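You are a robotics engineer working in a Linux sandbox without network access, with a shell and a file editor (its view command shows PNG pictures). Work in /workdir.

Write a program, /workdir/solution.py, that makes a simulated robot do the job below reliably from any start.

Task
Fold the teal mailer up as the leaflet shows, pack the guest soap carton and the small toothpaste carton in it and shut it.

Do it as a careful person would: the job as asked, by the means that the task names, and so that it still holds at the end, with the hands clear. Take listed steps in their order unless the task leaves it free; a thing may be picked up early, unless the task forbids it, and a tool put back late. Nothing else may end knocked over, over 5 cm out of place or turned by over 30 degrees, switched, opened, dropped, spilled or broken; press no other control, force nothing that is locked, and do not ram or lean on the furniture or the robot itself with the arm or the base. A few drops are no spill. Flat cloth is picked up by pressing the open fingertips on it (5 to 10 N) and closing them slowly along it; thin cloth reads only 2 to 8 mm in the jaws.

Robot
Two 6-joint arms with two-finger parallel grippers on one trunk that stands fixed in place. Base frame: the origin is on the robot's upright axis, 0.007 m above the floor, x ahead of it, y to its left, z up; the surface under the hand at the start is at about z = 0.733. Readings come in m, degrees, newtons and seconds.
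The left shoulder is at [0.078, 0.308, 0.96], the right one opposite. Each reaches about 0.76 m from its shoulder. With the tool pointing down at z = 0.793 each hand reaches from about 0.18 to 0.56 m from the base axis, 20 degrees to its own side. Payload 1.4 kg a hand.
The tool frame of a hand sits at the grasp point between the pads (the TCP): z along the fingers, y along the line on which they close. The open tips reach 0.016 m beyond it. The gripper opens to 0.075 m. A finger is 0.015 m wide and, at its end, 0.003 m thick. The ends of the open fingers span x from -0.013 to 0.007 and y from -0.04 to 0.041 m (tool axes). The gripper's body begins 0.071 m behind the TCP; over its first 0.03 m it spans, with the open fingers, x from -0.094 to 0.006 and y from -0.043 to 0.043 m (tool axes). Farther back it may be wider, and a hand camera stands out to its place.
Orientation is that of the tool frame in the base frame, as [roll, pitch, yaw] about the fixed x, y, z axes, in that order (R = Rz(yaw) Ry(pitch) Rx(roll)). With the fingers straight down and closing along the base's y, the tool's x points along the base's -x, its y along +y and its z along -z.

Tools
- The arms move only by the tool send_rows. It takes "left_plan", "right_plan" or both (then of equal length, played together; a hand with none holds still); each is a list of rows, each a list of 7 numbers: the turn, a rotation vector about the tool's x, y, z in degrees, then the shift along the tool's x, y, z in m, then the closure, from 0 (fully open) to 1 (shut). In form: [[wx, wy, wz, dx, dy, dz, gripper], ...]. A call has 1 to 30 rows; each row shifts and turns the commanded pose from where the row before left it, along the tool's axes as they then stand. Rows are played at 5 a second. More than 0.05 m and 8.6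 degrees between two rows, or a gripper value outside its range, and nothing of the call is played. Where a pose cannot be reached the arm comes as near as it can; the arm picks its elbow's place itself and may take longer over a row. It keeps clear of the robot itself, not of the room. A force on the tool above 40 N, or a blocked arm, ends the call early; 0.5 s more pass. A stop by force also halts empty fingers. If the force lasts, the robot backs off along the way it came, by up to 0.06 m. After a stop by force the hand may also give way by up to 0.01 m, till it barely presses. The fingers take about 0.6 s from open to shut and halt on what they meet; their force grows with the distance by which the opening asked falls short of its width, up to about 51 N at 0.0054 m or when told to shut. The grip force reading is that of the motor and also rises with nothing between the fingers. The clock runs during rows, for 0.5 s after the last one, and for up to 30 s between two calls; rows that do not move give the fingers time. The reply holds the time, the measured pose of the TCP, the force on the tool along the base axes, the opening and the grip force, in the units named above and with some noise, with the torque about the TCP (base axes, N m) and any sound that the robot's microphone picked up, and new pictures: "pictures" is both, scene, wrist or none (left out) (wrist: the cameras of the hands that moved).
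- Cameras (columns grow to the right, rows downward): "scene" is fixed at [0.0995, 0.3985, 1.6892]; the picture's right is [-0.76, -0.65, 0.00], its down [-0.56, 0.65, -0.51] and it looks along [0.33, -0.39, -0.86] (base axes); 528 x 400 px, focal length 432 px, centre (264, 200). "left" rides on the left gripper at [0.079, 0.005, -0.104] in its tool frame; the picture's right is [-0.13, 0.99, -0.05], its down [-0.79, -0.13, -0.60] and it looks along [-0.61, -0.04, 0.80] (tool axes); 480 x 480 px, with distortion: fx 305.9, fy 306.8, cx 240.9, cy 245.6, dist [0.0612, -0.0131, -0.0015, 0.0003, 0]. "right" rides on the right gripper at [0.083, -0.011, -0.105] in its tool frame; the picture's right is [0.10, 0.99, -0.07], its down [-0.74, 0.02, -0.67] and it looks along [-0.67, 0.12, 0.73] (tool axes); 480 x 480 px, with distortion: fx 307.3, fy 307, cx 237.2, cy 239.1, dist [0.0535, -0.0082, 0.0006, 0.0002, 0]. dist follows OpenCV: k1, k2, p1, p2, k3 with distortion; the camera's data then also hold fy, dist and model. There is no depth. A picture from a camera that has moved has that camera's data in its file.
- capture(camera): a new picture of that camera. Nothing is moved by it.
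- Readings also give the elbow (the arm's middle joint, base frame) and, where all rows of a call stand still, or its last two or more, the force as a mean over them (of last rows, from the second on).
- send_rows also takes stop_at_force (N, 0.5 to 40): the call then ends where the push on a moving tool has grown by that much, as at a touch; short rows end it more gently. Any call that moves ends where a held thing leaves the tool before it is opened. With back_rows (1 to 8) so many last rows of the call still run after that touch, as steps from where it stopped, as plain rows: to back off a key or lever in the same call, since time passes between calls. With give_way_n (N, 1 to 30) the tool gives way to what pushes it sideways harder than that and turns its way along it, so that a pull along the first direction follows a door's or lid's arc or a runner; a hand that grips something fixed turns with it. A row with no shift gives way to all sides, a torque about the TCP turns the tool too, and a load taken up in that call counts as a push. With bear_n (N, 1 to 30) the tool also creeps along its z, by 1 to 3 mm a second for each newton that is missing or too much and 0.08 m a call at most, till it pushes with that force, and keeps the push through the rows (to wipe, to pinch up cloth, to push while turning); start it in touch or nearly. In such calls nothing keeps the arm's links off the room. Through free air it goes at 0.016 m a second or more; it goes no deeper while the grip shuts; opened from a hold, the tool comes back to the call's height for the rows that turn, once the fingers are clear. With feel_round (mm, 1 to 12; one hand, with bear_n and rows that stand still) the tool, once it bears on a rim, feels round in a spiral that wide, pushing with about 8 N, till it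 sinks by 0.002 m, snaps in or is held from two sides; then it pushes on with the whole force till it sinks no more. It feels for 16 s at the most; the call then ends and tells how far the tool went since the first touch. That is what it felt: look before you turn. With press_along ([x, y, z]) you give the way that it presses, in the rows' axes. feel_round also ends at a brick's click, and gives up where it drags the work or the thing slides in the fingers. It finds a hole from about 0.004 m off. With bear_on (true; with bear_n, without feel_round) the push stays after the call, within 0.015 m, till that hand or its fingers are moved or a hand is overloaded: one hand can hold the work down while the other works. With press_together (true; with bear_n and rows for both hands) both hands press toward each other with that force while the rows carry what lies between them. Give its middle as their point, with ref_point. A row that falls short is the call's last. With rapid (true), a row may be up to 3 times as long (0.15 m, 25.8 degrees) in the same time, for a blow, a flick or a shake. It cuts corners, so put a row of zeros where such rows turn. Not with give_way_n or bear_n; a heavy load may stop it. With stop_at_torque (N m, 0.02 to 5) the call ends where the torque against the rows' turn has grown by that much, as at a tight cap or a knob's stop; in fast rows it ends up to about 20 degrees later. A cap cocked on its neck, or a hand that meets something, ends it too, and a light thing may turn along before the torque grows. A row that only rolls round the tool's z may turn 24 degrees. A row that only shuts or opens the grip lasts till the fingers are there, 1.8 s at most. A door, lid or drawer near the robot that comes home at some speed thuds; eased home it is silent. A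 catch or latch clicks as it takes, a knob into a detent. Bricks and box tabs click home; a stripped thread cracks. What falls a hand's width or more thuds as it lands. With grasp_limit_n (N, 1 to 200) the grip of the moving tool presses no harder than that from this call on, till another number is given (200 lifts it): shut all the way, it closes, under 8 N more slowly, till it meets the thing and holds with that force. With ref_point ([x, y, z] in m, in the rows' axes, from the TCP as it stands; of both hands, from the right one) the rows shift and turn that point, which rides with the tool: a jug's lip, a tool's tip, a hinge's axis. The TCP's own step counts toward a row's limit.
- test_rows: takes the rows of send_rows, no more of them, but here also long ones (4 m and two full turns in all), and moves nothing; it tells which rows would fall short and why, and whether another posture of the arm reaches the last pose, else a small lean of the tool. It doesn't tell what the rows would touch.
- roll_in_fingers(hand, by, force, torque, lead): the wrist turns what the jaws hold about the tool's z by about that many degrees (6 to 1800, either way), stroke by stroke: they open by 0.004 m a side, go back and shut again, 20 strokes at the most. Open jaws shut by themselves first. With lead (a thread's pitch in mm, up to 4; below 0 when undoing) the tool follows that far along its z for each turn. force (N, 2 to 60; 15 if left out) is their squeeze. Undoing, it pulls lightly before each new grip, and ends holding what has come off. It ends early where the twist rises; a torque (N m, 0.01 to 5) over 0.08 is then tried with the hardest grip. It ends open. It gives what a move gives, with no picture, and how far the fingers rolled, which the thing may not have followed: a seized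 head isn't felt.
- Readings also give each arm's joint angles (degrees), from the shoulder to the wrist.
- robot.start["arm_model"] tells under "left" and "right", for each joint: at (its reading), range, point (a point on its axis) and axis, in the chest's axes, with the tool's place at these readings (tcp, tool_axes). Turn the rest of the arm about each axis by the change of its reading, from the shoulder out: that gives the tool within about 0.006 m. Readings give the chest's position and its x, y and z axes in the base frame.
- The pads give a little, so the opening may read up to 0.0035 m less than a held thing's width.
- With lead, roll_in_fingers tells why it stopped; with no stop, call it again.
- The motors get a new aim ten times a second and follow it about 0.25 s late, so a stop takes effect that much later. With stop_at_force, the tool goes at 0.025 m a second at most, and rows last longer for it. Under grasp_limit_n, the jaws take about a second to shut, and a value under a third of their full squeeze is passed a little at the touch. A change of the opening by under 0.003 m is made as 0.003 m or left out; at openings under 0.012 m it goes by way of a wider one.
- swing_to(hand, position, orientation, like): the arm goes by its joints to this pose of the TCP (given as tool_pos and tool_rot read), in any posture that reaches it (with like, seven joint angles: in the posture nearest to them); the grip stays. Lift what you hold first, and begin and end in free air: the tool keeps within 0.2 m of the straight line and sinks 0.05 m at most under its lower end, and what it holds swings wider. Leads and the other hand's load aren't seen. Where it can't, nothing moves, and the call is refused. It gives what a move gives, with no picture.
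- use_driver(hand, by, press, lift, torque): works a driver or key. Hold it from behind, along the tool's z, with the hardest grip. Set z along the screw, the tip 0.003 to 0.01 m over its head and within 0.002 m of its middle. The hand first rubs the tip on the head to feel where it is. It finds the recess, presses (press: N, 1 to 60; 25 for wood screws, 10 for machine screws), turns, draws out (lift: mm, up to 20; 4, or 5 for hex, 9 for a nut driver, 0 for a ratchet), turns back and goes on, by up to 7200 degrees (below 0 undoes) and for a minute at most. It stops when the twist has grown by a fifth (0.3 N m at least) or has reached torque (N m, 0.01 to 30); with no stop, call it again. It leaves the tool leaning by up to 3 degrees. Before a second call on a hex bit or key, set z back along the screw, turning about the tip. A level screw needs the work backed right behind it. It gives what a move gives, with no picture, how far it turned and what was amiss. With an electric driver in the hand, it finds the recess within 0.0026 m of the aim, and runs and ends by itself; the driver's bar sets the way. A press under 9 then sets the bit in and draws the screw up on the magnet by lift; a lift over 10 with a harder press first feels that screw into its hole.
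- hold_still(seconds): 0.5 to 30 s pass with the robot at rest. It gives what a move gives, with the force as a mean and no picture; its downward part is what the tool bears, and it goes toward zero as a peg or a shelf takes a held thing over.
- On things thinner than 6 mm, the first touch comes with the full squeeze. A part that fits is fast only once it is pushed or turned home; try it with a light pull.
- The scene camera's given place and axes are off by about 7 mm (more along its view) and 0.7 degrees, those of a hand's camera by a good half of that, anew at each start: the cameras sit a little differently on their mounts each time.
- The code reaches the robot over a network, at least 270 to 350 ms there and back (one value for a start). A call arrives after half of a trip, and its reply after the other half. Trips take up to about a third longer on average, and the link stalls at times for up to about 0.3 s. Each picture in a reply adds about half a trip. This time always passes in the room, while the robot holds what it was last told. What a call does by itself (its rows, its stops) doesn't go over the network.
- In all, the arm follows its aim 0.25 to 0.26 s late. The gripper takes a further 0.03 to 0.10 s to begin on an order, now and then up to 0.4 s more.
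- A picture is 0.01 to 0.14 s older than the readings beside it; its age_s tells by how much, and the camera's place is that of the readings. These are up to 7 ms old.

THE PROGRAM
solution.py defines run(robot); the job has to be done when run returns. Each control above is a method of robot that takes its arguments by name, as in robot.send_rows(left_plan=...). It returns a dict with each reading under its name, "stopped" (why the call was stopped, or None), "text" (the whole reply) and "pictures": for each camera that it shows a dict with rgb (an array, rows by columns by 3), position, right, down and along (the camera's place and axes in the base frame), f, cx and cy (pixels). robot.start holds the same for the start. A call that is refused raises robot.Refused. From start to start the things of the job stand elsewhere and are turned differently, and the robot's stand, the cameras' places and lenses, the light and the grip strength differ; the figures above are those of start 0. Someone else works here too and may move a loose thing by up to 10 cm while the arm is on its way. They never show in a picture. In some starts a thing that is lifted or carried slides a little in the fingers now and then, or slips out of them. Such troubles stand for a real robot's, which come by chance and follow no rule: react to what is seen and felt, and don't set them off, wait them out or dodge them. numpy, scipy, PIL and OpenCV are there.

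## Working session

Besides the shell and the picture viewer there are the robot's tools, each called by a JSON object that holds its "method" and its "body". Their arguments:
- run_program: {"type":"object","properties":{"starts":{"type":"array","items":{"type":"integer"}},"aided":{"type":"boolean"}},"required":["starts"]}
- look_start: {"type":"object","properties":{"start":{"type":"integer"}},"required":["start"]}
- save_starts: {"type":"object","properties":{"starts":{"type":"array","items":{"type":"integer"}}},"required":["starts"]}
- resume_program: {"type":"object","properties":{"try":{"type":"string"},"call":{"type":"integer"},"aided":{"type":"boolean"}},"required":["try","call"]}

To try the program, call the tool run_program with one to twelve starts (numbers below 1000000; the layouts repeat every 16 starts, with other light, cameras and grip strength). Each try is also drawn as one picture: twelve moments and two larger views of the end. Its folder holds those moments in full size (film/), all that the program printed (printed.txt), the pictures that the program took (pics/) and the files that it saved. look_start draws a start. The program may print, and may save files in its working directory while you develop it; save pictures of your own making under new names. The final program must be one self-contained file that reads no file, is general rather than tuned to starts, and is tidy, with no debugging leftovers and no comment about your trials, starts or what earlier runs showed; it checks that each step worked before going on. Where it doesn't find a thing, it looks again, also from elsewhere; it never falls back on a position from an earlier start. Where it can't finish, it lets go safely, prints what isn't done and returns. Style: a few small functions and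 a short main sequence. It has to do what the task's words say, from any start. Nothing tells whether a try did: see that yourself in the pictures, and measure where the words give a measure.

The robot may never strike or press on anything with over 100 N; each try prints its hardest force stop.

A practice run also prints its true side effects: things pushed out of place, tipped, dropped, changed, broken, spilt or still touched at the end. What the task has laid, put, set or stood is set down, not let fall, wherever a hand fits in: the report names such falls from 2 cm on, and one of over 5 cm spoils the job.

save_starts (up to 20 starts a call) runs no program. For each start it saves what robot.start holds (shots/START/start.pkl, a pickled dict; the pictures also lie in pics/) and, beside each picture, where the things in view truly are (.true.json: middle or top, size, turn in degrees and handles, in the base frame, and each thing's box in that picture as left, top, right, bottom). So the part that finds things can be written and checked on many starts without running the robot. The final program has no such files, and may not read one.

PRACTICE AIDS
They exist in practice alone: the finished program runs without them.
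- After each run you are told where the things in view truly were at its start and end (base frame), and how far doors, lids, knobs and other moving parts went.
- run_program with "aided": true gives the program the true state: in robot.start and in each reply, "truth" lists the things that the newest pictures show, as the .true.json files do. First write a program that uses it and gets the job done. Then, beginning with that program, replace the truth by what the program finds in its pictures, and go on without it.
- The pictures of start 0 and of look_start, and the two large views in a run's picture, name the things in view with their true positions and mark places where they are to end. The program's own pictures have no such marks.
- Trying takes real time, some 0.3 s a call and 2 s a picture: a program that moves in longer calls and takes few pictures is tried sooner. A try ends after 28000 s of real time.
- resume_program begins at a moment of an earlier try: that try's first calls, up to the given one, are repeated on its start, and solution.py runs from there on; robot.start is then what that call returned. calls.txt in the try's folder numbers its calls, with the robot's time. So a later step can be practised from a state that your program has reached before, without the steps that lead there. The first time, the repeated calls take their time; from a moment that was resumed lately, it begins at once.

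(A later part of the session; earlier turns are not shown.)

```bash
cd /workdir && cat src/b_vision.py
```

```text
# ---------------------------------------------------------------- the mailer's shape

Panel = namedtuple('Panel', 'parent hinge axis outline')
HALF_BOARD = 1.5


def mirrored(points):
    return [(-x, y) for x, y in points[::-1]]


def mailer_panels():
    """The panels of the flat blank. Names that end in + lie on its right, those in - on its left."""
    panels = {}
    for name, parent, y, half in [
            ('floor', None, 0, [(93, -56.6), (93, 56.6)]),
            ('front', 'floor', -56.6, [(3.5, -109.7), (7.8, -113.5), (9, -118), (89.7, -118), (89.7, -56.6)]),
            ('back', 'floor', 56.6, [(89.7, 56.6), (89.7, 119.9)]),
            ('lid', 'back', 119.9, [(82.3, 119.9), (82.3, 229.5)]),
            ('flap', 'lid', 229.5, [(78, 229.5), (77, 267), (74, 277), (67, 284), (57, 286.5)])]:
        panels[name] = Panel(parent, np.array([0, y, 0]), np.array([np.sign(y), 0, 0]), half + mirrored(half))
    for side, sign, flip in ('+', 1, list), ('-', -1, mirrored):
        for name, parent, x, outline in [
                ('outer', 'floor', 93, [(93, -58), (156.3, -58), (156.3, 58), (93, 58)]),
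                ('top', 'outer' + side, 156.3, [(156.3, -53.5), (163, -53.5), (163, 53.5), (156.3, 53.5)]),
                ('inner', 'top' + side, 163, [(163, -53.5), (225, -50.5), (225, 50.5), (163, 53.5)]),
                ('front ear', 'front', 89.7,
                 [(89.7, -117), (119, -115), (143.5, -99), (143.5, -63), (140, -60), (89.7, -60)]),
                ('back ear', 'back', 89.7, [(89.7, 60), (140, 60), (143.5, 63), (143.5, 99), (119, 115), (89.7, 117)]),
                ('wing', 'lid', 82.3,
                 [(82.3, 123), (96, 125), (110, 134), (124, 149), (137, 170), (137, 204), (82.3, 223)])]:
            panels[name + side] = Panel(parent, np.array([sign * x, 0, 0]), np.array([0, -sign, 0]), flip(outline))
    return panels


PANELS = mailer_panels()
NAMES = list(PANELS)


def draw_blank():
    """Which panel lies where on the flat blank, in half millimetres round the floor's middle; -1 for none."""
    chart = np.full((1281, 1281), -1, np.int16)
    for i, panel in enumerate(PANELS.values()):
        cv2.fillPoly(chart, [np.int32(np.round(np.array(panel.outline) * 2 + 640))], i)
    return chart


BLANK = draw_blank()


def panel_at(points):
    cells = np.clip(np.round(points[..., :2] * 2 + 640), 0, 1280).astype(int)
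    return BLANK[cells[..., 1], cells[..., 0]]


def rim_points():
    """Points along all the panels' edges: their panel, their place and the way out of the panel."""
    found = []
    for i, panel in enumerate(PANELS.values()):
        corners = np.c_[panel.outline, np.zeros(len(panel.outline))]
        for a, b in zip(corners, np.roll(corners, -1, 0)):
            n = int(np.linalg.norm(b - a) / 5)
            found += [(i, a + (b - a) * (k + .5) / n, unit(np.cross(b - a, [0, 0, 1]))) for k in range(n)]
    return map(np.array, zip(*found))


RIM_PANEL, RIM, RIM_OUT = rim_points()
RIM_CUT = panel_at(RIM + RIM_OUT * 1.2) < 0
FACE = np.array([p for p in np.mgrid[-216:217:24, -110:280:24, :1].reshape(3, -1).T if panel_at(p) >= 0])


def panel_poses(box, angles):
    """For each panel, the pose that takes it from the flat blank to its place."""
    poses = [box]
    for panel, angle in zip(list(PANELS.values())[1:], angles):
        poses.append(poses[NAMES.index(panel.parent)] @ about(panel.hinge, turn(panel.axis * angle)))
    return np.array(poses)


def place(poses, points):
    return np.einsum('nij,nj->ni', poses[:, :3, :3], points) + poses[:, :3, 3]


def first_hit(poses, eye, points, skip):
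    """At what share of the way from the eye to each point the first panel other than skip is met."""
    nearest = np.full(len(points), np.inf)
    for i, T in enumerate(poses):
        start, ends = apply(inverse(T), eye), apply(inverse(T), points)
        share = start[2] / (start[2] - ends[:, 2] + 1e-9)
        met = (share > 0) & (skip != i) & (panel_at(start + (ends - start) * share[:, None]) == i)
        nearest[met] = np.minimum(nearest, share)[met]
    return nearest


# ---------------------------------------------------------------- pictures

def arm_balls(hand, T, gap):
    """Balls (x, y, z, radius) that cover a hand and its arm."""
    balls = [(80, 0, -123, 19), (45, 0, -125, 9), (15, 0, -127, 9), (-45, 0, -135, 38), (-45, 0, -180, 40)]
    for side in 1, -1:
        balls += [(x, side * (gap / 2 + y), z, r) for x, y, z, r in
                  [(0, 2, -4, 7), (-4, 3, -15, 12), (-11, 6, -32, 19), (-12, 12, -58, 24), (-52, 8, -62, 26)]]
        balls += [(-15, side * 24, -92, 28), (-72, side * 24, -90, 28)]
    q = joints(hand, T)[0]
    out, up = np.array([cos(q[0]), sin(q[0]), 0]), np.array([0, 0, 1])
    elbow = shoulder(hand) + (20 + UPPER_ARM * sin(q[1])) * out + UPPER_ARM * cos(q[1]) * up
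    wrist = pose(apply(T, -WRIST_TO_TIP), turn([0, 0, q[0]]) @ turn([0, q[1:4].sum(), 0]))
    links = [apply(wrist, [-65, 0, 0]), *np.linspace(apply(wrist, [0, 0, -WRIST_LINK]), elbow + 40 * up, 6),
             *np.linspace(elbow, shoulder(hand), 6)]
    balls = np.array(balls)
    return np.r_[np.c_[apply(T, balls[:, :3]), balls[:, 3]], np.c_[links, np.full(len(links), 46)]]


class View:
    """A picture with its lens and its camera's pose."""

    def __init__(self, name, picture):
        self.name, self.lens, self.rgb = name, picture, picture['rgb'].astype(np.float32)
        axes = Rotation.from_matrix(np.c_[picture['right'], picture['down'], picture['along']]).as_matrix()
        self.camera = pose(np.array(picture['position']) * 1000, axes)
        red, self.green, _ = cv2.split(cv2.GaussianBlur(self.rgb, (0, 0), .7))
        self.tint = self.green - red
        self.teal = self.tint > .3 * self.green + 4

    def pixels(self, points, camera=None):
        local = apply(inverse(self.camera if camera is None else camera), points)
        x, y = np.moveaxis(np.clip(local[..., :2] / np.maximum(local[..., 2:], 1e-3), -1.2, 1.2), -1, 0)
        k1, k2, p1, p2, _ = self.lens.get('dist', np.zeros(5))
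        r = x * x + y * y
        gain = 1 + k1 * r + k2 * r * r
        x, y = x * gain + 2 * p1 * x * y + p2 * (r + 2 * x * x), y * gain + p1 * (r + 2 * y * y) + 2 * p2 * x * y
        f = self.lens['f']
        return np.stack([self.lens['cx'] + f * x, self.lens['cy'] + self.lens.get('fy', f) * y], -1)

    def shows(self, pixels, margin=4):
        return ((pixels > margin) & (pixels < np.array(self.tint.shape[::-1]) - 1 - margin)).all(-1)


def sample(image, pixels):
    return map_coordinates(image, [pixels[..., 1], pixels[..., 0]], np.float32, order=1, mode='nearest')


def teal_edges(view, pixels, normals, reach):
    """How far along each normal the nearest edge from teal to something else lies; inf where there is none."""
    steps = np.arange(-np.ceil(np.max(reach)) - 3, np.ceil(np.max(reach)) + 3.1, .25)
    line = pixels[:, None] + normals[:, None] * steps[:, None]
    tint, teal = sample(view.tint, line), sample(view.teal, line) > .5
    drop = (tint[:, :-8] - tint[:, 8:])[:, 7:-7]
    peak = (drop[:, 1:-1] >= drop[:, :-2]) & (drop[:, 1:-1] > drop[:, 2:])
    edge = peak & teal[:, 2:-22] & (drop[:, 1:-1] > .3 * tint[:, 2:-22] + 2)
    edge &= (np.reshape(reach, (-1, 1)) < 9) | ~teal[:, 24:]
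    away = np.where(edge, steps[12:-12], np.inf)
    away = away[np.arange(len(away)), abs(away).argmin(1)]
    return np.where(abs(away) <= reach, away, np.inf)


def camera_mount(view, tips, gap):
    """The camera's pose on its hand, corrected by where the picture shows the fingertips."""
    points, along = [], []
    for side in 1, -1:
        corners = np.array([(-24.8, 0, -23), (-6.5, 0, 0), (5, 0, 0), (5, 2.7, 0), (5.3, 6.6, -23)])
        corners = (corners + [0, gap / 2, 0]) * [1, side, 1]
        for a, b, n in zip(corners, corners[1:], (6, 2, 3, 8)):
            points += list(np.linspace(a, b, n + 2)[1:-1])
            along += [(b - a) * side / 100] * n
    points, given, shift = np.array(points), inverse(tips) @ view.camera, np.zeros(3)
    for reach in 20, 14, 8, 4, 3:
        pixels = view.pixels(points + shift, given)
        normals = unit(view.pixels(points + shift + along, given) - pixels) @ [[0, -1], [1, 0]]
        steps = np.arange(-reach - 1, reach + 1.1, .25)
        grey = sample(view.green, pixels[:, None] + normals[:, None] * steps[:, None])
        seen = pixels + normals * steps[4:-4][(grey[:, 8:] - grey[:, :-8]).argmax(1), None]
        shift = least_squares(lambda s: np.r_[((view.pixels(points + s, given) - seen) * normals).sum(1), s / 4],
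                              shift, loss='cauchy', f_scale=max(.7, reach / 4)).x
    return pose(-shift) @ given


class Tracker:
    """A Kalman filter over the mailer's pose and creases and the errors of the arms and of the scene camera."""

    BOX, CREASES, SCENE = slice(0, 6), slice(6, 22), slice(22, 28)
    ZERO, PLAY = {'left': slice(28, 34), 'right': slice(34, 40)}, {'left': slice(40, 46), 'right': slice(46, 52)}
    PLAY_SIZE = np.array([.15, .2, .2, .4, .4, .4])

    def __init__(self, arms):
        self.arms = arms
        self.x = np.r_[400, 0, 740, 0, 0, -90, np.zeros(46)]
        self.cov = np.diag(np.r_[12, 12, 8, .01, .01, 3, np.full(16, .05), [.7] * 3, 6, 6, 10,
                                 np.full(12, 1.6), self.PLAY_SIZE, self.PLAY_SIZE] ** 2)
        self.mount = {}

    @staticmethod
    def box_of(x):
        return pose(x[:3], turn([0, 0, x[5]]) @ turn([x[3], x[4], 0]))

    @property
    def box(self):
        return self.box_of(self.x)

    def angle(self, name):
        return self.x[5 + NAMES.index(name)]

    @property
    def poses(self):
        return panel_poses(self.box, self.x[self.CREASES])

    def panel(self, name):
        return self.poses[NAMES.index(name)]

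    def reset(self, index, value, doubt):
        self.cov[index], self.cov[:, index] = 0, 0
        index = np.arange(len(self.x))[index]
        self.x[index], self.cov[index, index] = value, np.square(doubt)

    def expect(self, name, angle, doubt):
        """Take a crease to be at an angle; with no doubt it is fixed there."""
        self.reset(5 + NAMES.index(name), angle, doubt + .05)

    def loosen(self, shift, swivel, creases=0):
        """Allow for the mailer having slid, and its loose creases having moved."""
        doubt = np.r_[shift, shift, 0, 0, 0, swivel, creases * (self.cov.diagonal()[self.CREASES] > .003), np.zeros(30)]
        self.cov += np.diag(doubt ** 2)

    def shoot(self, name):
        arms = self.arms
        view = View(name, arms.robot.capture(camera=name)['pictures'][name])
        view.given = view.camera
        view.joints = {h: joints(h, arms.reading(h))[0] for h in HANDS}
        view.gaps = {h: arms.width(h) for h in HANDS}
        if name in HANDS and name not in self.mount:
            self.mount[name] = camera_mount(view, arms.reading(name), arms.width(name))
        view.camera = self.camera_of(view, self.x)
        return view

    def hand_of(self, view, hand, x):
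        return forward(hand, view.joints[hand] + x[self.ZERO[hand]] + x[self.PLAY[hand]])

    def camera_of(self, view, x):
        if view.name == 'scene':
            return view.given @ pose(x[self.SCENE][3:], turn(x[self.SCENE][:3]))
        return self.hand_of(view, view.name, x) @ self.mount[view.name]

    def balls(self, view):
        return np.vstack([arm_balls(h, self.hand_of(view, h, self.x), view.gaps[h])[3 * (h == view.name):] for h in HANDS])

    def unhidden(self, view, points):
        """Which points no arm hides."""
        balls, eye = self.balls(view), view.camera[:3, 3]
        rays, centres = points - eye, balls[:, :3] - eye
        share = np.clip(rays @ centres.T / (rays ** 2).sum(1)[:, None], 0, 1)
        return (np.linalg.norm(rays[:, None] * share[..., None] - centres, axis=-1) > balls[:, 3]).all(1)

    def edges(self, view, x):
        """The rim points that should show as edges: their numbers, places on the blank, pixels and normals."""
        view.camera, poses = self.camera_of(view, x), panel_poses(self.box_of(x), x[self.CREASES])
        eye, own = view.camera[:3, 3], poses[RIM_PANEL]
        to_eye = unit(np.einsum('nji,nj->ni', own[:, :3, :3], eye - place(own, RIM)))
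        flat = RIM + np.sign(to_eye) * [0, 0, HALF_BOARD]
        points, cut_shows = place(own, flat), (to_eye * RIM_OUT).sum(1)
        pixels, scale = view.pixels(points), view.lens['f'] / np.linalg.norm(points - eye, axis=1)
        along = unit(view.pixels(place(own, flat + np.cross([0, 0, 1], RIM_OUT))) - pixels)
        normals = along @ [[0, 1], [-1, 0]] * np.sign(to_eye[:, 2:])
        beside = np.c_[normals, np.zeros(len(RIM))] @ view.camera[:3, :3].T * (2 + 2 / scale)[:, None]
        keep = view.shows(pixels) & self.unhidden(view, points) & (abs(to_eye[:, 2]) * scale > .12)
        keep &= np.minimum(first_hit(poses, eye, points, RIM_PANEL), first_hit(poses, eye, points - beside, RIM_PANEL)) > .995
        keep &= np.isinf(first_hit(poses, eye, points + beside, RIM_PANEL)) | RIM_CUT & (cut_shows * scale > .3)
        return np.flatnonzero(keep), flat[keep], pixels[keep], normals[keep]

    def support(self, views, x, name=None):
        """How many of the edge points, of one panel or of all, the pictures confirm, and how many they should."""
        found = due = 0
        for view in views:
            index, _, pixels, normals = self.edges(view, x)
            own = np.full(len(index), True) if name is None else RIM_PANEL[index] == NAMES.index(name)
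            found += np.isfinite(teal_edges(view, pixels[own], normals[own], 2)).sum()
            due += own.sum()
        return found, due

    def fit(self, views):
        """Match the edges over and over, each time in a narrower band."""
        x, prior = self.x.copy(), np.linalg.inv(self.cov)
        for band in 3, 2, 1.3, .8, .5, .3, .15, 0, 0:
            found = [self.edges(view, x) for view in views]

            def across(state):
                poses = panel_poses(self.box_of(state), state[self.CREASES])
                return np.concatenate([(v.pixels(place(poses[RIM_PANEL[i]], flat), self.camera_of(v, state)) * n).sum(1)
                                       for v, (i, flat, _, n) in zip(views, found)])

            slopes = (np.array([across(x + d) for d in np.eye(len(x)) / 100]) - across(x)).T * 100
            doubt = np.sqrt((slopes @ self.cov * slopes).sum(1))
            reach = 3 + band * np.minimum(doubt, 16)
            parts = np.split(reach, np.cumsum([len(f[0]) for f in found]))
            away = np.concatenate([teal_edges(v, f[2], f[3], r) for v, f, r in zip(views, found, parts) if len(r)] + [[]])
            seen = np.isfinite(away)
            slopes, away, scale, step = slopes[seen], away[seen], reach[seen] / 4, np.zeros(len(x))
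            for _ in range(4):
                weights = .25 / (scale ** 2 + (away - slopes @ step) ** 2) * np.maximum(scale, 1)
                information = prior + slopes.T * weights @ slopes
                step = np.linalg.solve(information, slopes.T @ (weights * away) + prior @ (self.x - x))
            x += step
        return x, np.linalg.inv(information)

    def search(self, span, swivel):
        """Find the mailer anew: where, near its last place, its panels best cover the scene picture's teal."""
        view = self.shoot('scene')
        bare = np.float32(~view.teal)
        for *centre, radius in self.balls(view):
            size = view.lens['f'] * radius / np.linalg.norm(centre - view.camera[:3, 3])
            cv2.circle(bare, np.int32(view.pixels(centre)), int(size), 0, -1)
        evidence = cv2.blur(view.teal - bare, (9, 9))
        evidence[[0, -1]], evidence[:, [0, -1]] = 0, 0
        shape = place(panel_poses(np.eye(4), self.x[self.CREASES])[panel_at(FACE)], FACE)
        spots = self.x[:3] + np.mgrid[-span:span:10, -span:span:10, :1].reshape(3, -1).T
        best = (-np.inf,)
        for heading in self.x[5] + np.arange(-swivel, swivel, 5):
            pixels = view.pixels(spots[:, None] + shape @ turn([0, 0, heading]).T)
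            scores = cv2.remap(evidence, np.float32(pixels), None, cv2.INTER_NEAREST).mean(1)
            best = max(best, (scores.max(), *spots[scores.argmax(), :2], heading))
        self.reset([0, 1, 5], best[1:], [10, 10, 3])

    def look(self, *cameras):
        """Take pictures and fit the state to them. Tells whether they bear it out; if not, it is left as it was."""
        for hand in set(cameras) & set(HANDS):
            self.reset(self.PLAY[hand], 0, self.PLAY_SIZE * (1 + np.linalg.norm(self.arms.force[hand]) / 10))
        self.views = [self.shoot(name) for name in cameras]
        x, cov = self.fit(self.views)
        found, due = self.support(self.views, x)
        if found < .55 * due + 5:
            return False
        self.x, self.cov = x, cov
        for hand in HANDS:
            if not self.arms.force[hand].any():
                self.arms.correct(hand, x[self.ZERO[hand]] + x[self.PLAY[hand]])
        return True


# ---------------------------------------------------------------- the table and the cartons

Carton = namedtuple('Carton', 'name length width redness')
SOAP, TOOTHPASTE = Carton('soap', 78, 50, .15), Carton('toothpaste', 105, 28, -.15)
CELL = 2.5
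GRID = np.moveaxis(np.mgrid[130:730:CELL, -800:800:CELL, :1][..., 0], 0, -1)


def disc(radius):
    return cv2.getStructuringElement(cv2.MORPH_ELLIPSE, (int(radius / CELL) * 2 + 1,) * 2)


def mean_over(image, shape):
    return cv2.filter2D(np.float32(image), -1, np.float32(shape / shape.sum()))


class TableMap:
    """A hand's picture laid out on the table: how much redder than the table each cell is, and how rough."""

    def __init__(self, eyes, hand):
        view = eyes.shoot(hand)
        self.level = eyes.x[2] - HALF_BOARD
        low, high = (np.float32(view.pixels(GRID + [0, 0, self.level + height])) for height in (1, 19))
        coarse = GRID[2::4, 2::4] + [0, 0, self.level + 19]
        points = coarse.reshape(-1, 3)
        free = eyes.unhidden(view, points) & np.isinf(first_hit(eyes.poses, view.camera[:3, 3], points, -1))
        free = np.kron(free.reshape(coarse.shape[:2]), np.ones((4, 4), bool)) & view.shows(high)
        self.known = cv2.erode(np.uint8(free), disc(5)) > 0
        light = np.log(cv2.GaussianBlur(view.rgb, (0, 0), 1.2) + 8)
        low, high = (cv2.remap(light, pixels, None, cv2.INTER_LINEAR, borderMode=cv2.BORDER_REPLICATE) for pixels in (low, high))
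        self.rough = (cv2.morphologyEx(high, cv2.MORPH_GRADIENT, disc(3)).max(2) > .09) & self.known
        bare = self.known & (cv2.dilate(np.uint8(self.rough), disc(8)) == 0)
        self.bare = bare & (abs(high - np.median(high[bare], 0)).max(2) < .6) if bare.any() else bare
        table = mean_over(high @ [1, -.6, -.4] * self.bare, disc(110)) / (mean_over(self.bare, disc(110)) + 1e-4)
        self.redness = np.array([low, high]) @ [1, -.6, -.4] - table

    def find(self, carton):
        """The carton's pose on the table, or None: a printed patch of its size and tint with bare table round it."""
        x, y = np.mgrid[-95:96:CELL, -95:96:CELL]
        ring = abs(np.hypot(x, y) - 83) < 12
        clutter = 1 - mean_over(self.bare, ring) / (mean_over(self.known, ring) + .03)
        foot, top = np.interp(self.redness / carton.redness, [.1, 1, 5, 7], [0, 1, 1, -1]) * self.known
        solid = np.minimum(abs(foot), abs(top))
        best = (-np.inf,)
        for heading in range(-90, 90, 5):
            out = np.maximum(abs(x * cos(heading) + y * sin(heading)) - carton.length / 2,
                             abs(y * cos(heading) - x * sin(heading)) - carton.width / 2)
            inside, rim = np.clip(.5 - out / 4, 0, 1), np.clip(2 - abs(out - 7) / 3, 0, 1)
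            score = mean_over(top + solid + self.rough, inside) / 2 - mean_over(solid, rim) - clutter
            best = max(best, (score.max(), heading, *GRID.reshape(-1, 3)[score.argmax(), :2]))
        self.best = best
        return pose([*best[2:], self.level], turn([0, 0, best[1]])) if best[0] > .4 else None

    def free_spot(self, wish):
        """The spot nearest to the wished one, and no nearer to the bench's middle, with bare table all round."""
        good = (mean_over(self.known & ~self.bare, disc(70)) < .01) & (mean_over(self.bare, disc(70)) > .6)
        spots = GRID[good & (GRID[..., 1] / wish[1] > .95)]
        return spots[np.linalg.norm(spots[:, :2] - wish, axis=1).argmin()] + [0, 0, self.level] if len(spots) else None
```

```bash
cd /workdir && cat src/c_job.py
```

```text
# ---------------------------------------------------------------- the job

OTHER = {'left': 'right', 'right': 'left'}
SIDE = {'left': '-', 'right': '+'}
UP = np.array([0, 0, 1.])
BENCH = turn([0, 0, -90])
BLANK_MIDDLE = np.array([0, 50, 0])


def blade(hand, lean, tilt=0):
    """Pointing across from the hand's own side, one finger over the other, the camera toward the robot."""
    return turn([tilt, 0, 0]) @ aim(90 + 90 * SIGN[hand], lean, 90 * SIGN[hand])


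def fork(hand, lean, tilt=0):
    """Pointing across from the hand's own side, the fingers side by side, the camera under the hand."""
    return turn([tilt, 0, 0]) @ aim(90 + 90 * SIGN[hand], lean)


class Job:
    def __init__(self, robot):
        self.arms = Arms(robot)
        self.eyes = Tracker(self.arms)

    @property
    def frame(self):
        """The box frame, turned by quarters so that x points to the robot's right."""
        return self.eyes.box @ pose(rot=turn([0, 0, -90 * round(self.eyes.x[5] / 90 + 1)]))

    def at(self, point, rot, force=(0, 0, 0), gap=None, speed=None):
        frame = self.frame
        return Stop(frame @ pose(point, rot), frame[:3, :3] @ force, gap, speed)

    def stand_back(self, *hands):
        self.arms.move({h: [Stop(pose([330, -400 * SIGN[h], 930], aim(0)))] for h in hands}, speed=200, rest=2)

    def survey(self):
        for hand in HANDS:
            self.arms.swing(hand, self.arms.reading(hand))
        self.stand_back(*HANDS)
        self.eyes.search(360, 180)
        self.eyes.look('scene')
        self.ahead = np.clip(apply(self.eyes.box, BLANK_MIDDLE)[0] - 20, 345, 410)
        middle = pose(np.clip(self.eyes.x[:3], [380, -70, 0], [420, 70, 1000]), BENCH)
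        for out, ahead, height, heading, lean, roll in (190, -50, 160, 20, 0, 0), (170, 0, 90, 70, 20, 0), (150, -20, 70, 90, 30, 80):
            self.arms.move({h: [Stop(middle @ pose([out * s, ahead, height], aim(90 + heading * s, lean, roll * s)))]
                            for h, s in SIGN.items()}, speed=150, rest=2)
            self.eyes.look(*HANDS)

    def press(self, hand, point, rot, force, gap):
        return [self.at(point + 25 * UP, rot, gap=gap), self.at(point - 2 * UP, rot, speed=40), self.at(point, rot, -force * UP)]

    def drag(self, spots, target, angle):
        """Press on the flat blank at spots round its middle, and slide that to the target while it turns."""
        arms, eyes, middle = self.arms, self.eyes, apply(self.eyes.box, BLANK_MIDDLE)

        def stop(hand, t, height, force=0, speed=None):
            point, ahead = (middle + u * (target - middle) + turn([0, 0, (u - .6) * angle]) @ spots[hand] for u in (t, t + .01))
            return Stop(pose(point + height * UP, BENCH @ blade(hand, 20)), force * (unit(ahead - point) / 2 - UP), 0, speed)

        arms.move({h: [stop(h, 0, 60), stop(h, 0, 15), stop(h, 0, -1, 0, 40),
                       *(stop(h, t, -1, 6, 60) for t in np.linspace(0, 1.2, 6)), stop(h, 1.2, -1), stop(h, 1.2, 90)]
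                   for h in spots}, speed=150, rest=2)
        eyes.x[:3] = target - turn([0, 0, angle]) @ (middle - eyes.x[:3])
        eyes.x[5] += angle
        eyes.search(120, 44)
        eyes.look('scene', *HANDS)

    def lay_out(self):
        """Bring the blank before the robot, its front toward the right hand and its lid toward the left."""
        eyes = self.eyes
        for _ in range(8):
            middle, angle = apply(eyes.box, BLANK_MIDDLE), -eyes.x[5]
            target = np.array([self.ahead, 10, middle[2]])
            if np.linalg.norm(target - middle) > 90:
                nearer = HANDS[int(middle[1] < 0)]
                self.stand_back(OTHER[nearer])
                self.drag({nearer: np.zeros(3)}, target, 0)
            elif np.linalg.norm(target - middle) > 15 or abs(angle) > 6:
                self.drag({h: [0, -105 * SIGN[h], 0] for h in HANDS}, target, angle / (abs(angle) // 60 + 1))
            else:
                return
        raise Trouble('the blank does not slide into place')

    def fold(self, hand, name, keys, force, limit=8, aside=0):
        """Push a panel round its crease, as hard as it takes. A key: the angle, the spot pushed, the hand's turn."""
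        arms, eyes, crease = self.arms, self.eyes, PANELS[name]
        angles, poses = [key[0] for key in keys], [pose(*key[1:]) for key in keys]
        angle = angles[0]
        for _ in range(30):
            target = min(angle + 17, angles[-1])
            index, share = divmod(np.interp(target, angles, range(len(keys))) * .9999, 1)
            tips = blend(poses[int(index)], poses[int(index) + 1], share)
            eyes.expect(name, target, 5)
            panel = eyes.panel(name)
            goal = pose(apply(panel, tips[:3, 3]), (self.frame @ tips)[:3, :3]) @ pose([0, aside, 0])
            arms.move({hand: [Stop(goal, force * panel[:3, 2])]}, speed=60, rest=0)
            behind = (goal - arms.where(hand))[:3, 3] @ panel[:3, 2]
            angle = target - np.degrees(behind / np.linalg.norm(np.cross(tips[:3, 3] - crease.hinge, crease.axis)))
            force = max(force + .08 * behind, 0)
            if angle > angles[-1] - 5 or force > limit:
                break
        eyes.expect(name, angle, 5)

    def see(self, *cameras):
        """Look; where the mailer is not as expected, search for it."""
        if not self.eyes.look(*cameras):
            self.eyes.search(130, 45)
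            if not self.eyes.look('scene', *HANDS):
                raise Trouble('the mailer is not to be seen as it should be')

    def carry(self, hand, heading):
        """Take the mailer by its front wall and slide it to the middle of the bench, turned to the heading."""
        arms, eyes = self.arms, self.eyes

        def stop(box, height, gap):
            return Stop(box @ pose([35 * SIGN[hand], -57, height], aim(90, 0, 90)), gap=gap)

        arms.move({hand: [stop(eyes.box, 100, 50)]}, speed=150, rest=2)
        self.see(hand)
        start = eyes.box
        eyes.x[[0, 1, 5]] = self.ahead + 25, 0, heading
        arms.move({hand: [stop(start, 38, 50), stop(start, 38, 0)]}, rest=5, grasp_limit_n=15)
        arms.move({hand: [stop(blend(start, eyes.box, t), 38, 0) for t in (.25, .5, .75, 1)]}, speed=60)
        arms.move({hand: [stop(eyes.box, 38, 30)]}, rest=2)
        arms.move({hand: [stop(eyes.box, 100, 30)]}, grasp_limit_n=200)
        eyes.loosen(6, 4)

    def at_front(self, hand, height, gap, force=0):
        """A hand astride the front wall."""
        return self.at([42 * SIGN[hand], -56.6 - gap / 8, height], fork(hand, 25), -force * UP, gap)

    def hold_front(self, hand):
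        self.arms.move({hand: [self.at_front(hand, 100, 50)]}, speed=150, rest=2)
        self.see(hand)
        self.arms.move({hand: [self.at_front(hand, 20, 50), self.at_front(hand, 20, 0)]}, rest=6, grasp_limit_n=30)
        self.arms.move({hand: [self.at_front(hand, 19, 0, 10)]})

    def let_go(self, hand):
        """Open the jaws round a wall and draw them up off it."""
        T = self.arms.goal[hand]
        self.arms.move({hand: [Stop(T), Stop(pose(2 * UP) @ T, gap=36)]}, rest=2, grasp_limit_n=200)
        self.arms.move({hand: [Stop(pose(40 * UP) @ T @ pose(-40 * UP))]})

    def fold_ear(self, hand, wall):
        """Push an ear in, far enough for it to spring back to a right angle."""
        arms, eyes, s, name = self.arms, self.eyes, SIGN[hand], f'{wall} ear{SIDE[hand]}'
        way, low, first, last = {'back': (1, 90, fork(hand, 55, 15), fork(hand, 50, 15)),
                                 'front': (-1, 76, fork(hand, 42, 22), fork(hand, 45))}[wall]
        start, end = np.array([131 * s, low * way, -4]), np.array([128 * s, 90 * way, -4])
        panel = inverse(self.frame) @ eyes.panel(name)
        arms.move({hand: [self.at(apply(panel, start + [out * s, 0, -behind]) + height * UP, first, gap=0)
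                          for out, behind, height in ((35, 0, 50), (28, 18, 8), (0, 14, 0))]}, speed=120)
        self.fold(hand, name, [(eyes.angle(name), start, first), (60, start, first), (110, end, last), (160, end, last)], 1)
        arms.robot.hold_still(seconds=2)
        arms.move({hand: [self.at([70 * s, 10 * way, 45], last), self.at([130 * s, 0, 75], last),
                          self.at([170 * s, 0, 90], fork(hand, 30), gap=60)]}, rest=2)
        eyes.expect(name, 88, 8)
        eyes.loosen(1, 1, 3)
        eyes.look(*HANDS)

    def at_side(self, hand, gap, back=90, away=0, tip=0, force=0):
        """A hand astride its side's back ear, with the back wall at an angle and the mailer tipped to that side."""
        s = SIGN[hand]
        box = self.eyes.box @ about(PANELS['outer' + SIDE[hand]].hinge, turn([0, tip * s, 0]))
        ear = about(PANELS['back'].hinge, turn([back - 90, 0, 0])) @ pose([89.7 * s, 20, 24], blade(hand, 0, 33))
        return Stop(box @ ear @ pose(-away * UP), -force * UP, gap)

    def hold_side(self, hand):
        """Take hold of the back ear, and set the back wall upright by it."""
        arms, eyes = self.arms, self.eyes
        arms.move({hand: [self.at_side(hand, 50, max(eyes.angle('back'), 80), 75)]}, speed=150, rest=2)
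        eyes.loosen(3, 1.5, 3)
        self.see(*HANDS)
        back = eyes.angle('back')
        arms.move({hand: [self.at_side(hand, 50, back, 40), self.at_side(hand, 50, back), self.at_side(hand, 0, back)]},
                  speed=60, rest=5)
        arms.move({hand: [self.at_side(hand, 0, back + t * (90 - back), force=10 * t) for t in (.25, .5, .75, 1)]}, speed=40)
        eyes.expect('back', 90, 2)

    def raise_side(self, hand):
        """While the other hand tips the mailer, get a finger under the side wall, and stand it up."""
        arms, s, holder = self.arms, SIGN[hand], OTHER[hand]

        def finger(x, z, speed=None):
            return self.at([x * s, -15, z], blade(hand, 50), gap=0, speed=speed)

        arms.move({hand: [finger(200, 110), finger(255, 50)]}, speed=150, rest=2)
        self.eyes.loosen(3, 1.5, 2)
        self.see(hand)
        arms.move({holder: [self.at_side(holder, 0, force=2), self.at_side(holder, 0, tip=7, force=2)]}, rest=2)
        arms.move({hand: [finger(240, 2, 60), finger(212, 2, 50)]})
        arms.move({holder: [self.at_side(holder, 0, force=10)], hand: [finger(206, 22)]}, speed=30)
        self.fold(hand, 'outer' + SIDE[hand], [(0, [206 * s, -15, 20], blade(hand, 50)),
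                                               (88, [200 * s, -10, 18], blade(hand, 45, 18))], .7)

    def roll_side(self, hand):
        """Roll the side wall over the ears with one finger, the other backing it; then draw the tabs into the slots."""
        arms, s = self.arms, SIGN[hand]
        for x, z, lean, gap in ((68, 107, 35, 0), (54, 98, 25, 20), (44, 84, 15, 50), (38, 68, 8, 72), (40, 49, 2, 66),
                                (47, 32, 0, 54), (59, 18, 0, 39), (68, 12, 0, 28)):
            rot = blade(hand, lean, 28)
            arms.move({hand: [self.at([x * s, -8, z] - rot[:, 1] * s * gap / 2, rot, -UP, gap)]}, speed=40)
        arms.move({hand: [self.at([88 * s, -8, 14], rot, gap=0)]}, speed=15, rest=7)
        self.let_go(hand)
        for name, angle in ('outer', 90), ('top', 81), ('inner', 99), ('front ear', 90), ('back ear', 90):
            self.eyes.expect(name + SIDE[hand], angle, 0)

    def press_tabs(self, hand):
        """Press on top of the side wall till both tabs have clicked."""
        arms = self.arms

        def stop(height, force=0):
            return self.at([78 * SIGN[hand], -12, height], blade(hand, 58, 26), -force * UP, 0)

        arms.move({hand: [stop(95), stop(72)]})
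        for force in 8, 14, 20, 26, 32:
            arms.move({hand: [stop(63, force)]}, speed=30, rest=3)
            if arms.clicks >= 2:
                break
        arms.move({hand: [stop(66), stop(100)]})

    def at_lid(self, hand, out, ahead, gap):
        """A hand that points across at the upright lid, its jaws' middle so far ahead of it."""
        lid = self.eyes.panel('lid') @ pose([0, 170, 0], turn([-90, 0, 0]))
        return Stop(lid @ pose([out * SIGN[hand], -ahead, 0], fork(hand, 72)), gap=gap)

    def hold_lid(self, hand):
        self.arms.move({hand: [self.at_lid(hand, 165, 60, 60), self.at_lid(hand, 165, 0, 60)]}, speed=150, rest=2)
        self.arms.move({hand: [self.at_lid(hand, 66, 0, 60), self.at_lid(hand, 66, 0, 0)]}, rest=5)

    def at_flap(self, angle):
        """A frame on the flap's crease: like the box's, but for the flap's turn."""
        return self.eyes.panel('lid') @ pose(PANELS['flap'].hinge, turn([angle - 90, 0, 0]))

    def break_flap(self, hand):
        """Take the flap in the jaws and roll it over the crease's first stiffness."""
        def stop(angle, out, gap):
            return Stop(self.at_flap(angle) @ pose([out * SIGN[hand], 0, 26], fork(hand, 80)), gap=gap)

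        self.arms.move({hand: [self.at([170 * SIGN[hand], -10, 190], fork(hand, 60), gap=50), stop(0, 130, 50)]}, speed=150)
        self.arms.move({hand: [stop(0, 52, 50), stop(0, 52, 0)]}, rest=5)
        self.arms.move({hand: [stop(angle, 52, 0) for angle in (18, 36, 54, 72)]}, rest=5)
        self.arms.move({hand: [stop(58, 52, 0), stop(42, 52, 0), stop(42, 52, 30), stop(42, 105, 30)]})

    def fold_flap(self, hand):
        """Push the flap down with one finger, and squeeze it on the lid; it springs back to a right angle."""
        def stop(angle, radius, gap, force=0, out=10):
            flap, lid = self.at_flap(angle), self.at_flap(0)[:3, :3]
            middle = apply(flap, [out * SIGN[hand], 3, radius]) + lid[:, 1] * gap / 2
            return Stop(pose(middle, lid @ fork(hand, 50 - angle / 12)), -force * self.at_flap(angle - 15)[:3, 1], gap)

        self.arms.move({hand: [stop(25, 58, 62, out=95), stop(25, 46, 62)]})
        self.arms.move({hand: [stop(45, 41, 62, 1), stop(65, 41, 62, 3), stop(85, 41, 62, 3), stop(105, 41, 62, 3),
                               stop(122, 41, 54, 2), stop(133, 41, 42, 2)]}, speed=30, rest=8)
        self.arms.move({hand: [stop(100, 43, 62), stop(60, 50, 62), stop(45, 55, 62, out=150)]}, speed=60)
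        self.eyes.expect('flap', 76, 5)

    def fold_wing(self, hand):
        """Push the wing round with one finger, and squeeze it flat on the lid; it springs back to over a right angle."""
        path = (160, 0, 0), (160, -25, 0), (122, -20, 0), (121, 8, 0), (110, 24, 4), (94, 20, 36), (78, 4, 70), (64, 2, 62), (54, 2, 40)
        for spot in path:
            self.arms.move({hand: [self.at_lid(hand, *spot)]}, speed=50)
        self.arms.move({hand: [self.at_lid(hand, 50, 2, 0)]}, rest=12)
        self.eyes.expect('wing' + SIDE[hand], 175, 3)

    def break_lid(self):
        """Roll the lid forward with both hands, which hold the wings; then let the wings go."""
        for angle in 15, 30, 45, 58, 45, 31:
            self.eyes.expect('lid', angle, 5)
            self.arms.move({h: [self.at_lid(h, 50, 2, 0)] for h in HANDS}, rest=12 * (angle > 50))
        self.arms.move({h: [self.at_lid(h, 52, 8, 44), self.at_lid(h, 70, 12, 60), self.at_lid(h, 120, 12, 60)] for h in HANDS}, speed=50)
        for side in '+-':
            self.eyes.expect('wing' + side, 102, 5)

    def tuck(self):
        """Lower the lid with one finger of the open jaws, while the other leads the flap in behind the front wall."""
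        arms, eyes = self.arms, self.eyes

        def stop(lid, flap, radius, force, away=0):
            eyes.expect('lid', lid, 4)
            front = apply(inverse(self.frame) @ self.at_flap(flap), [5, 2, radius])
            span = apply(inverse(self.frame) @ eyes.panel('lid'), [5, 182, -2]) - front
            rot = fork('right', 46 - lid / 6, max(np.degrees(np.arctan(span[2] / span[1])), -8))
            gap = min(np.linalg.norm(span), FULL_OPEN)
            return self.at(front - rot[:, 1] * gap / 2 + away * UP, rot, force, gap)

        hold = self.press('left', np.array([-86, -25, 64]), blade('left', 58, 20), 14, 0)
        lid, flap = eyes.angle('lid'), eyes.angle('flap')
        arms.move({'left': hold, 'right': [self.at([130, -10, 185], fork('right', 40), gap=72), stop(lid, flap, 45, 0 * UP, 25)]})
        for key in ((lid, flap, 45, [0, 0, -1]), (30, 84, 45, [0, 2, -2]), (37, 99, 45, [0, 2, -2]), (45, 114, 45, [0, 2, -2]), (55, 114, 45, [0, 1.5, -2]),
                    (64, 113, 40, [0, 1.5, -3]), (71, 108, 30, [0, 1, -4]), (77, 70, 24, [0, 0, -4])):
            arms.move({'right': [stop(*key)]}, speed=30, rest=2)
        arms.move({'left': [hold[1], hold[0], self.at([-190, -60, 120], aim(35, 35), gap=60)]})
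        for key in (84, 30, 20, -4 * UP), (90, 5, 20, -5 * UP), (92, 5, 20, -10 * UP), (92, 5, 20, -16 * UP), (90, 5, 20, 0 * UP):
            arms.move({'right': [stop(*key)]}, speed=30, rest=4)
        arms.move({'right': [stop(*key, 70)]}, speed=40, rest=5)
```

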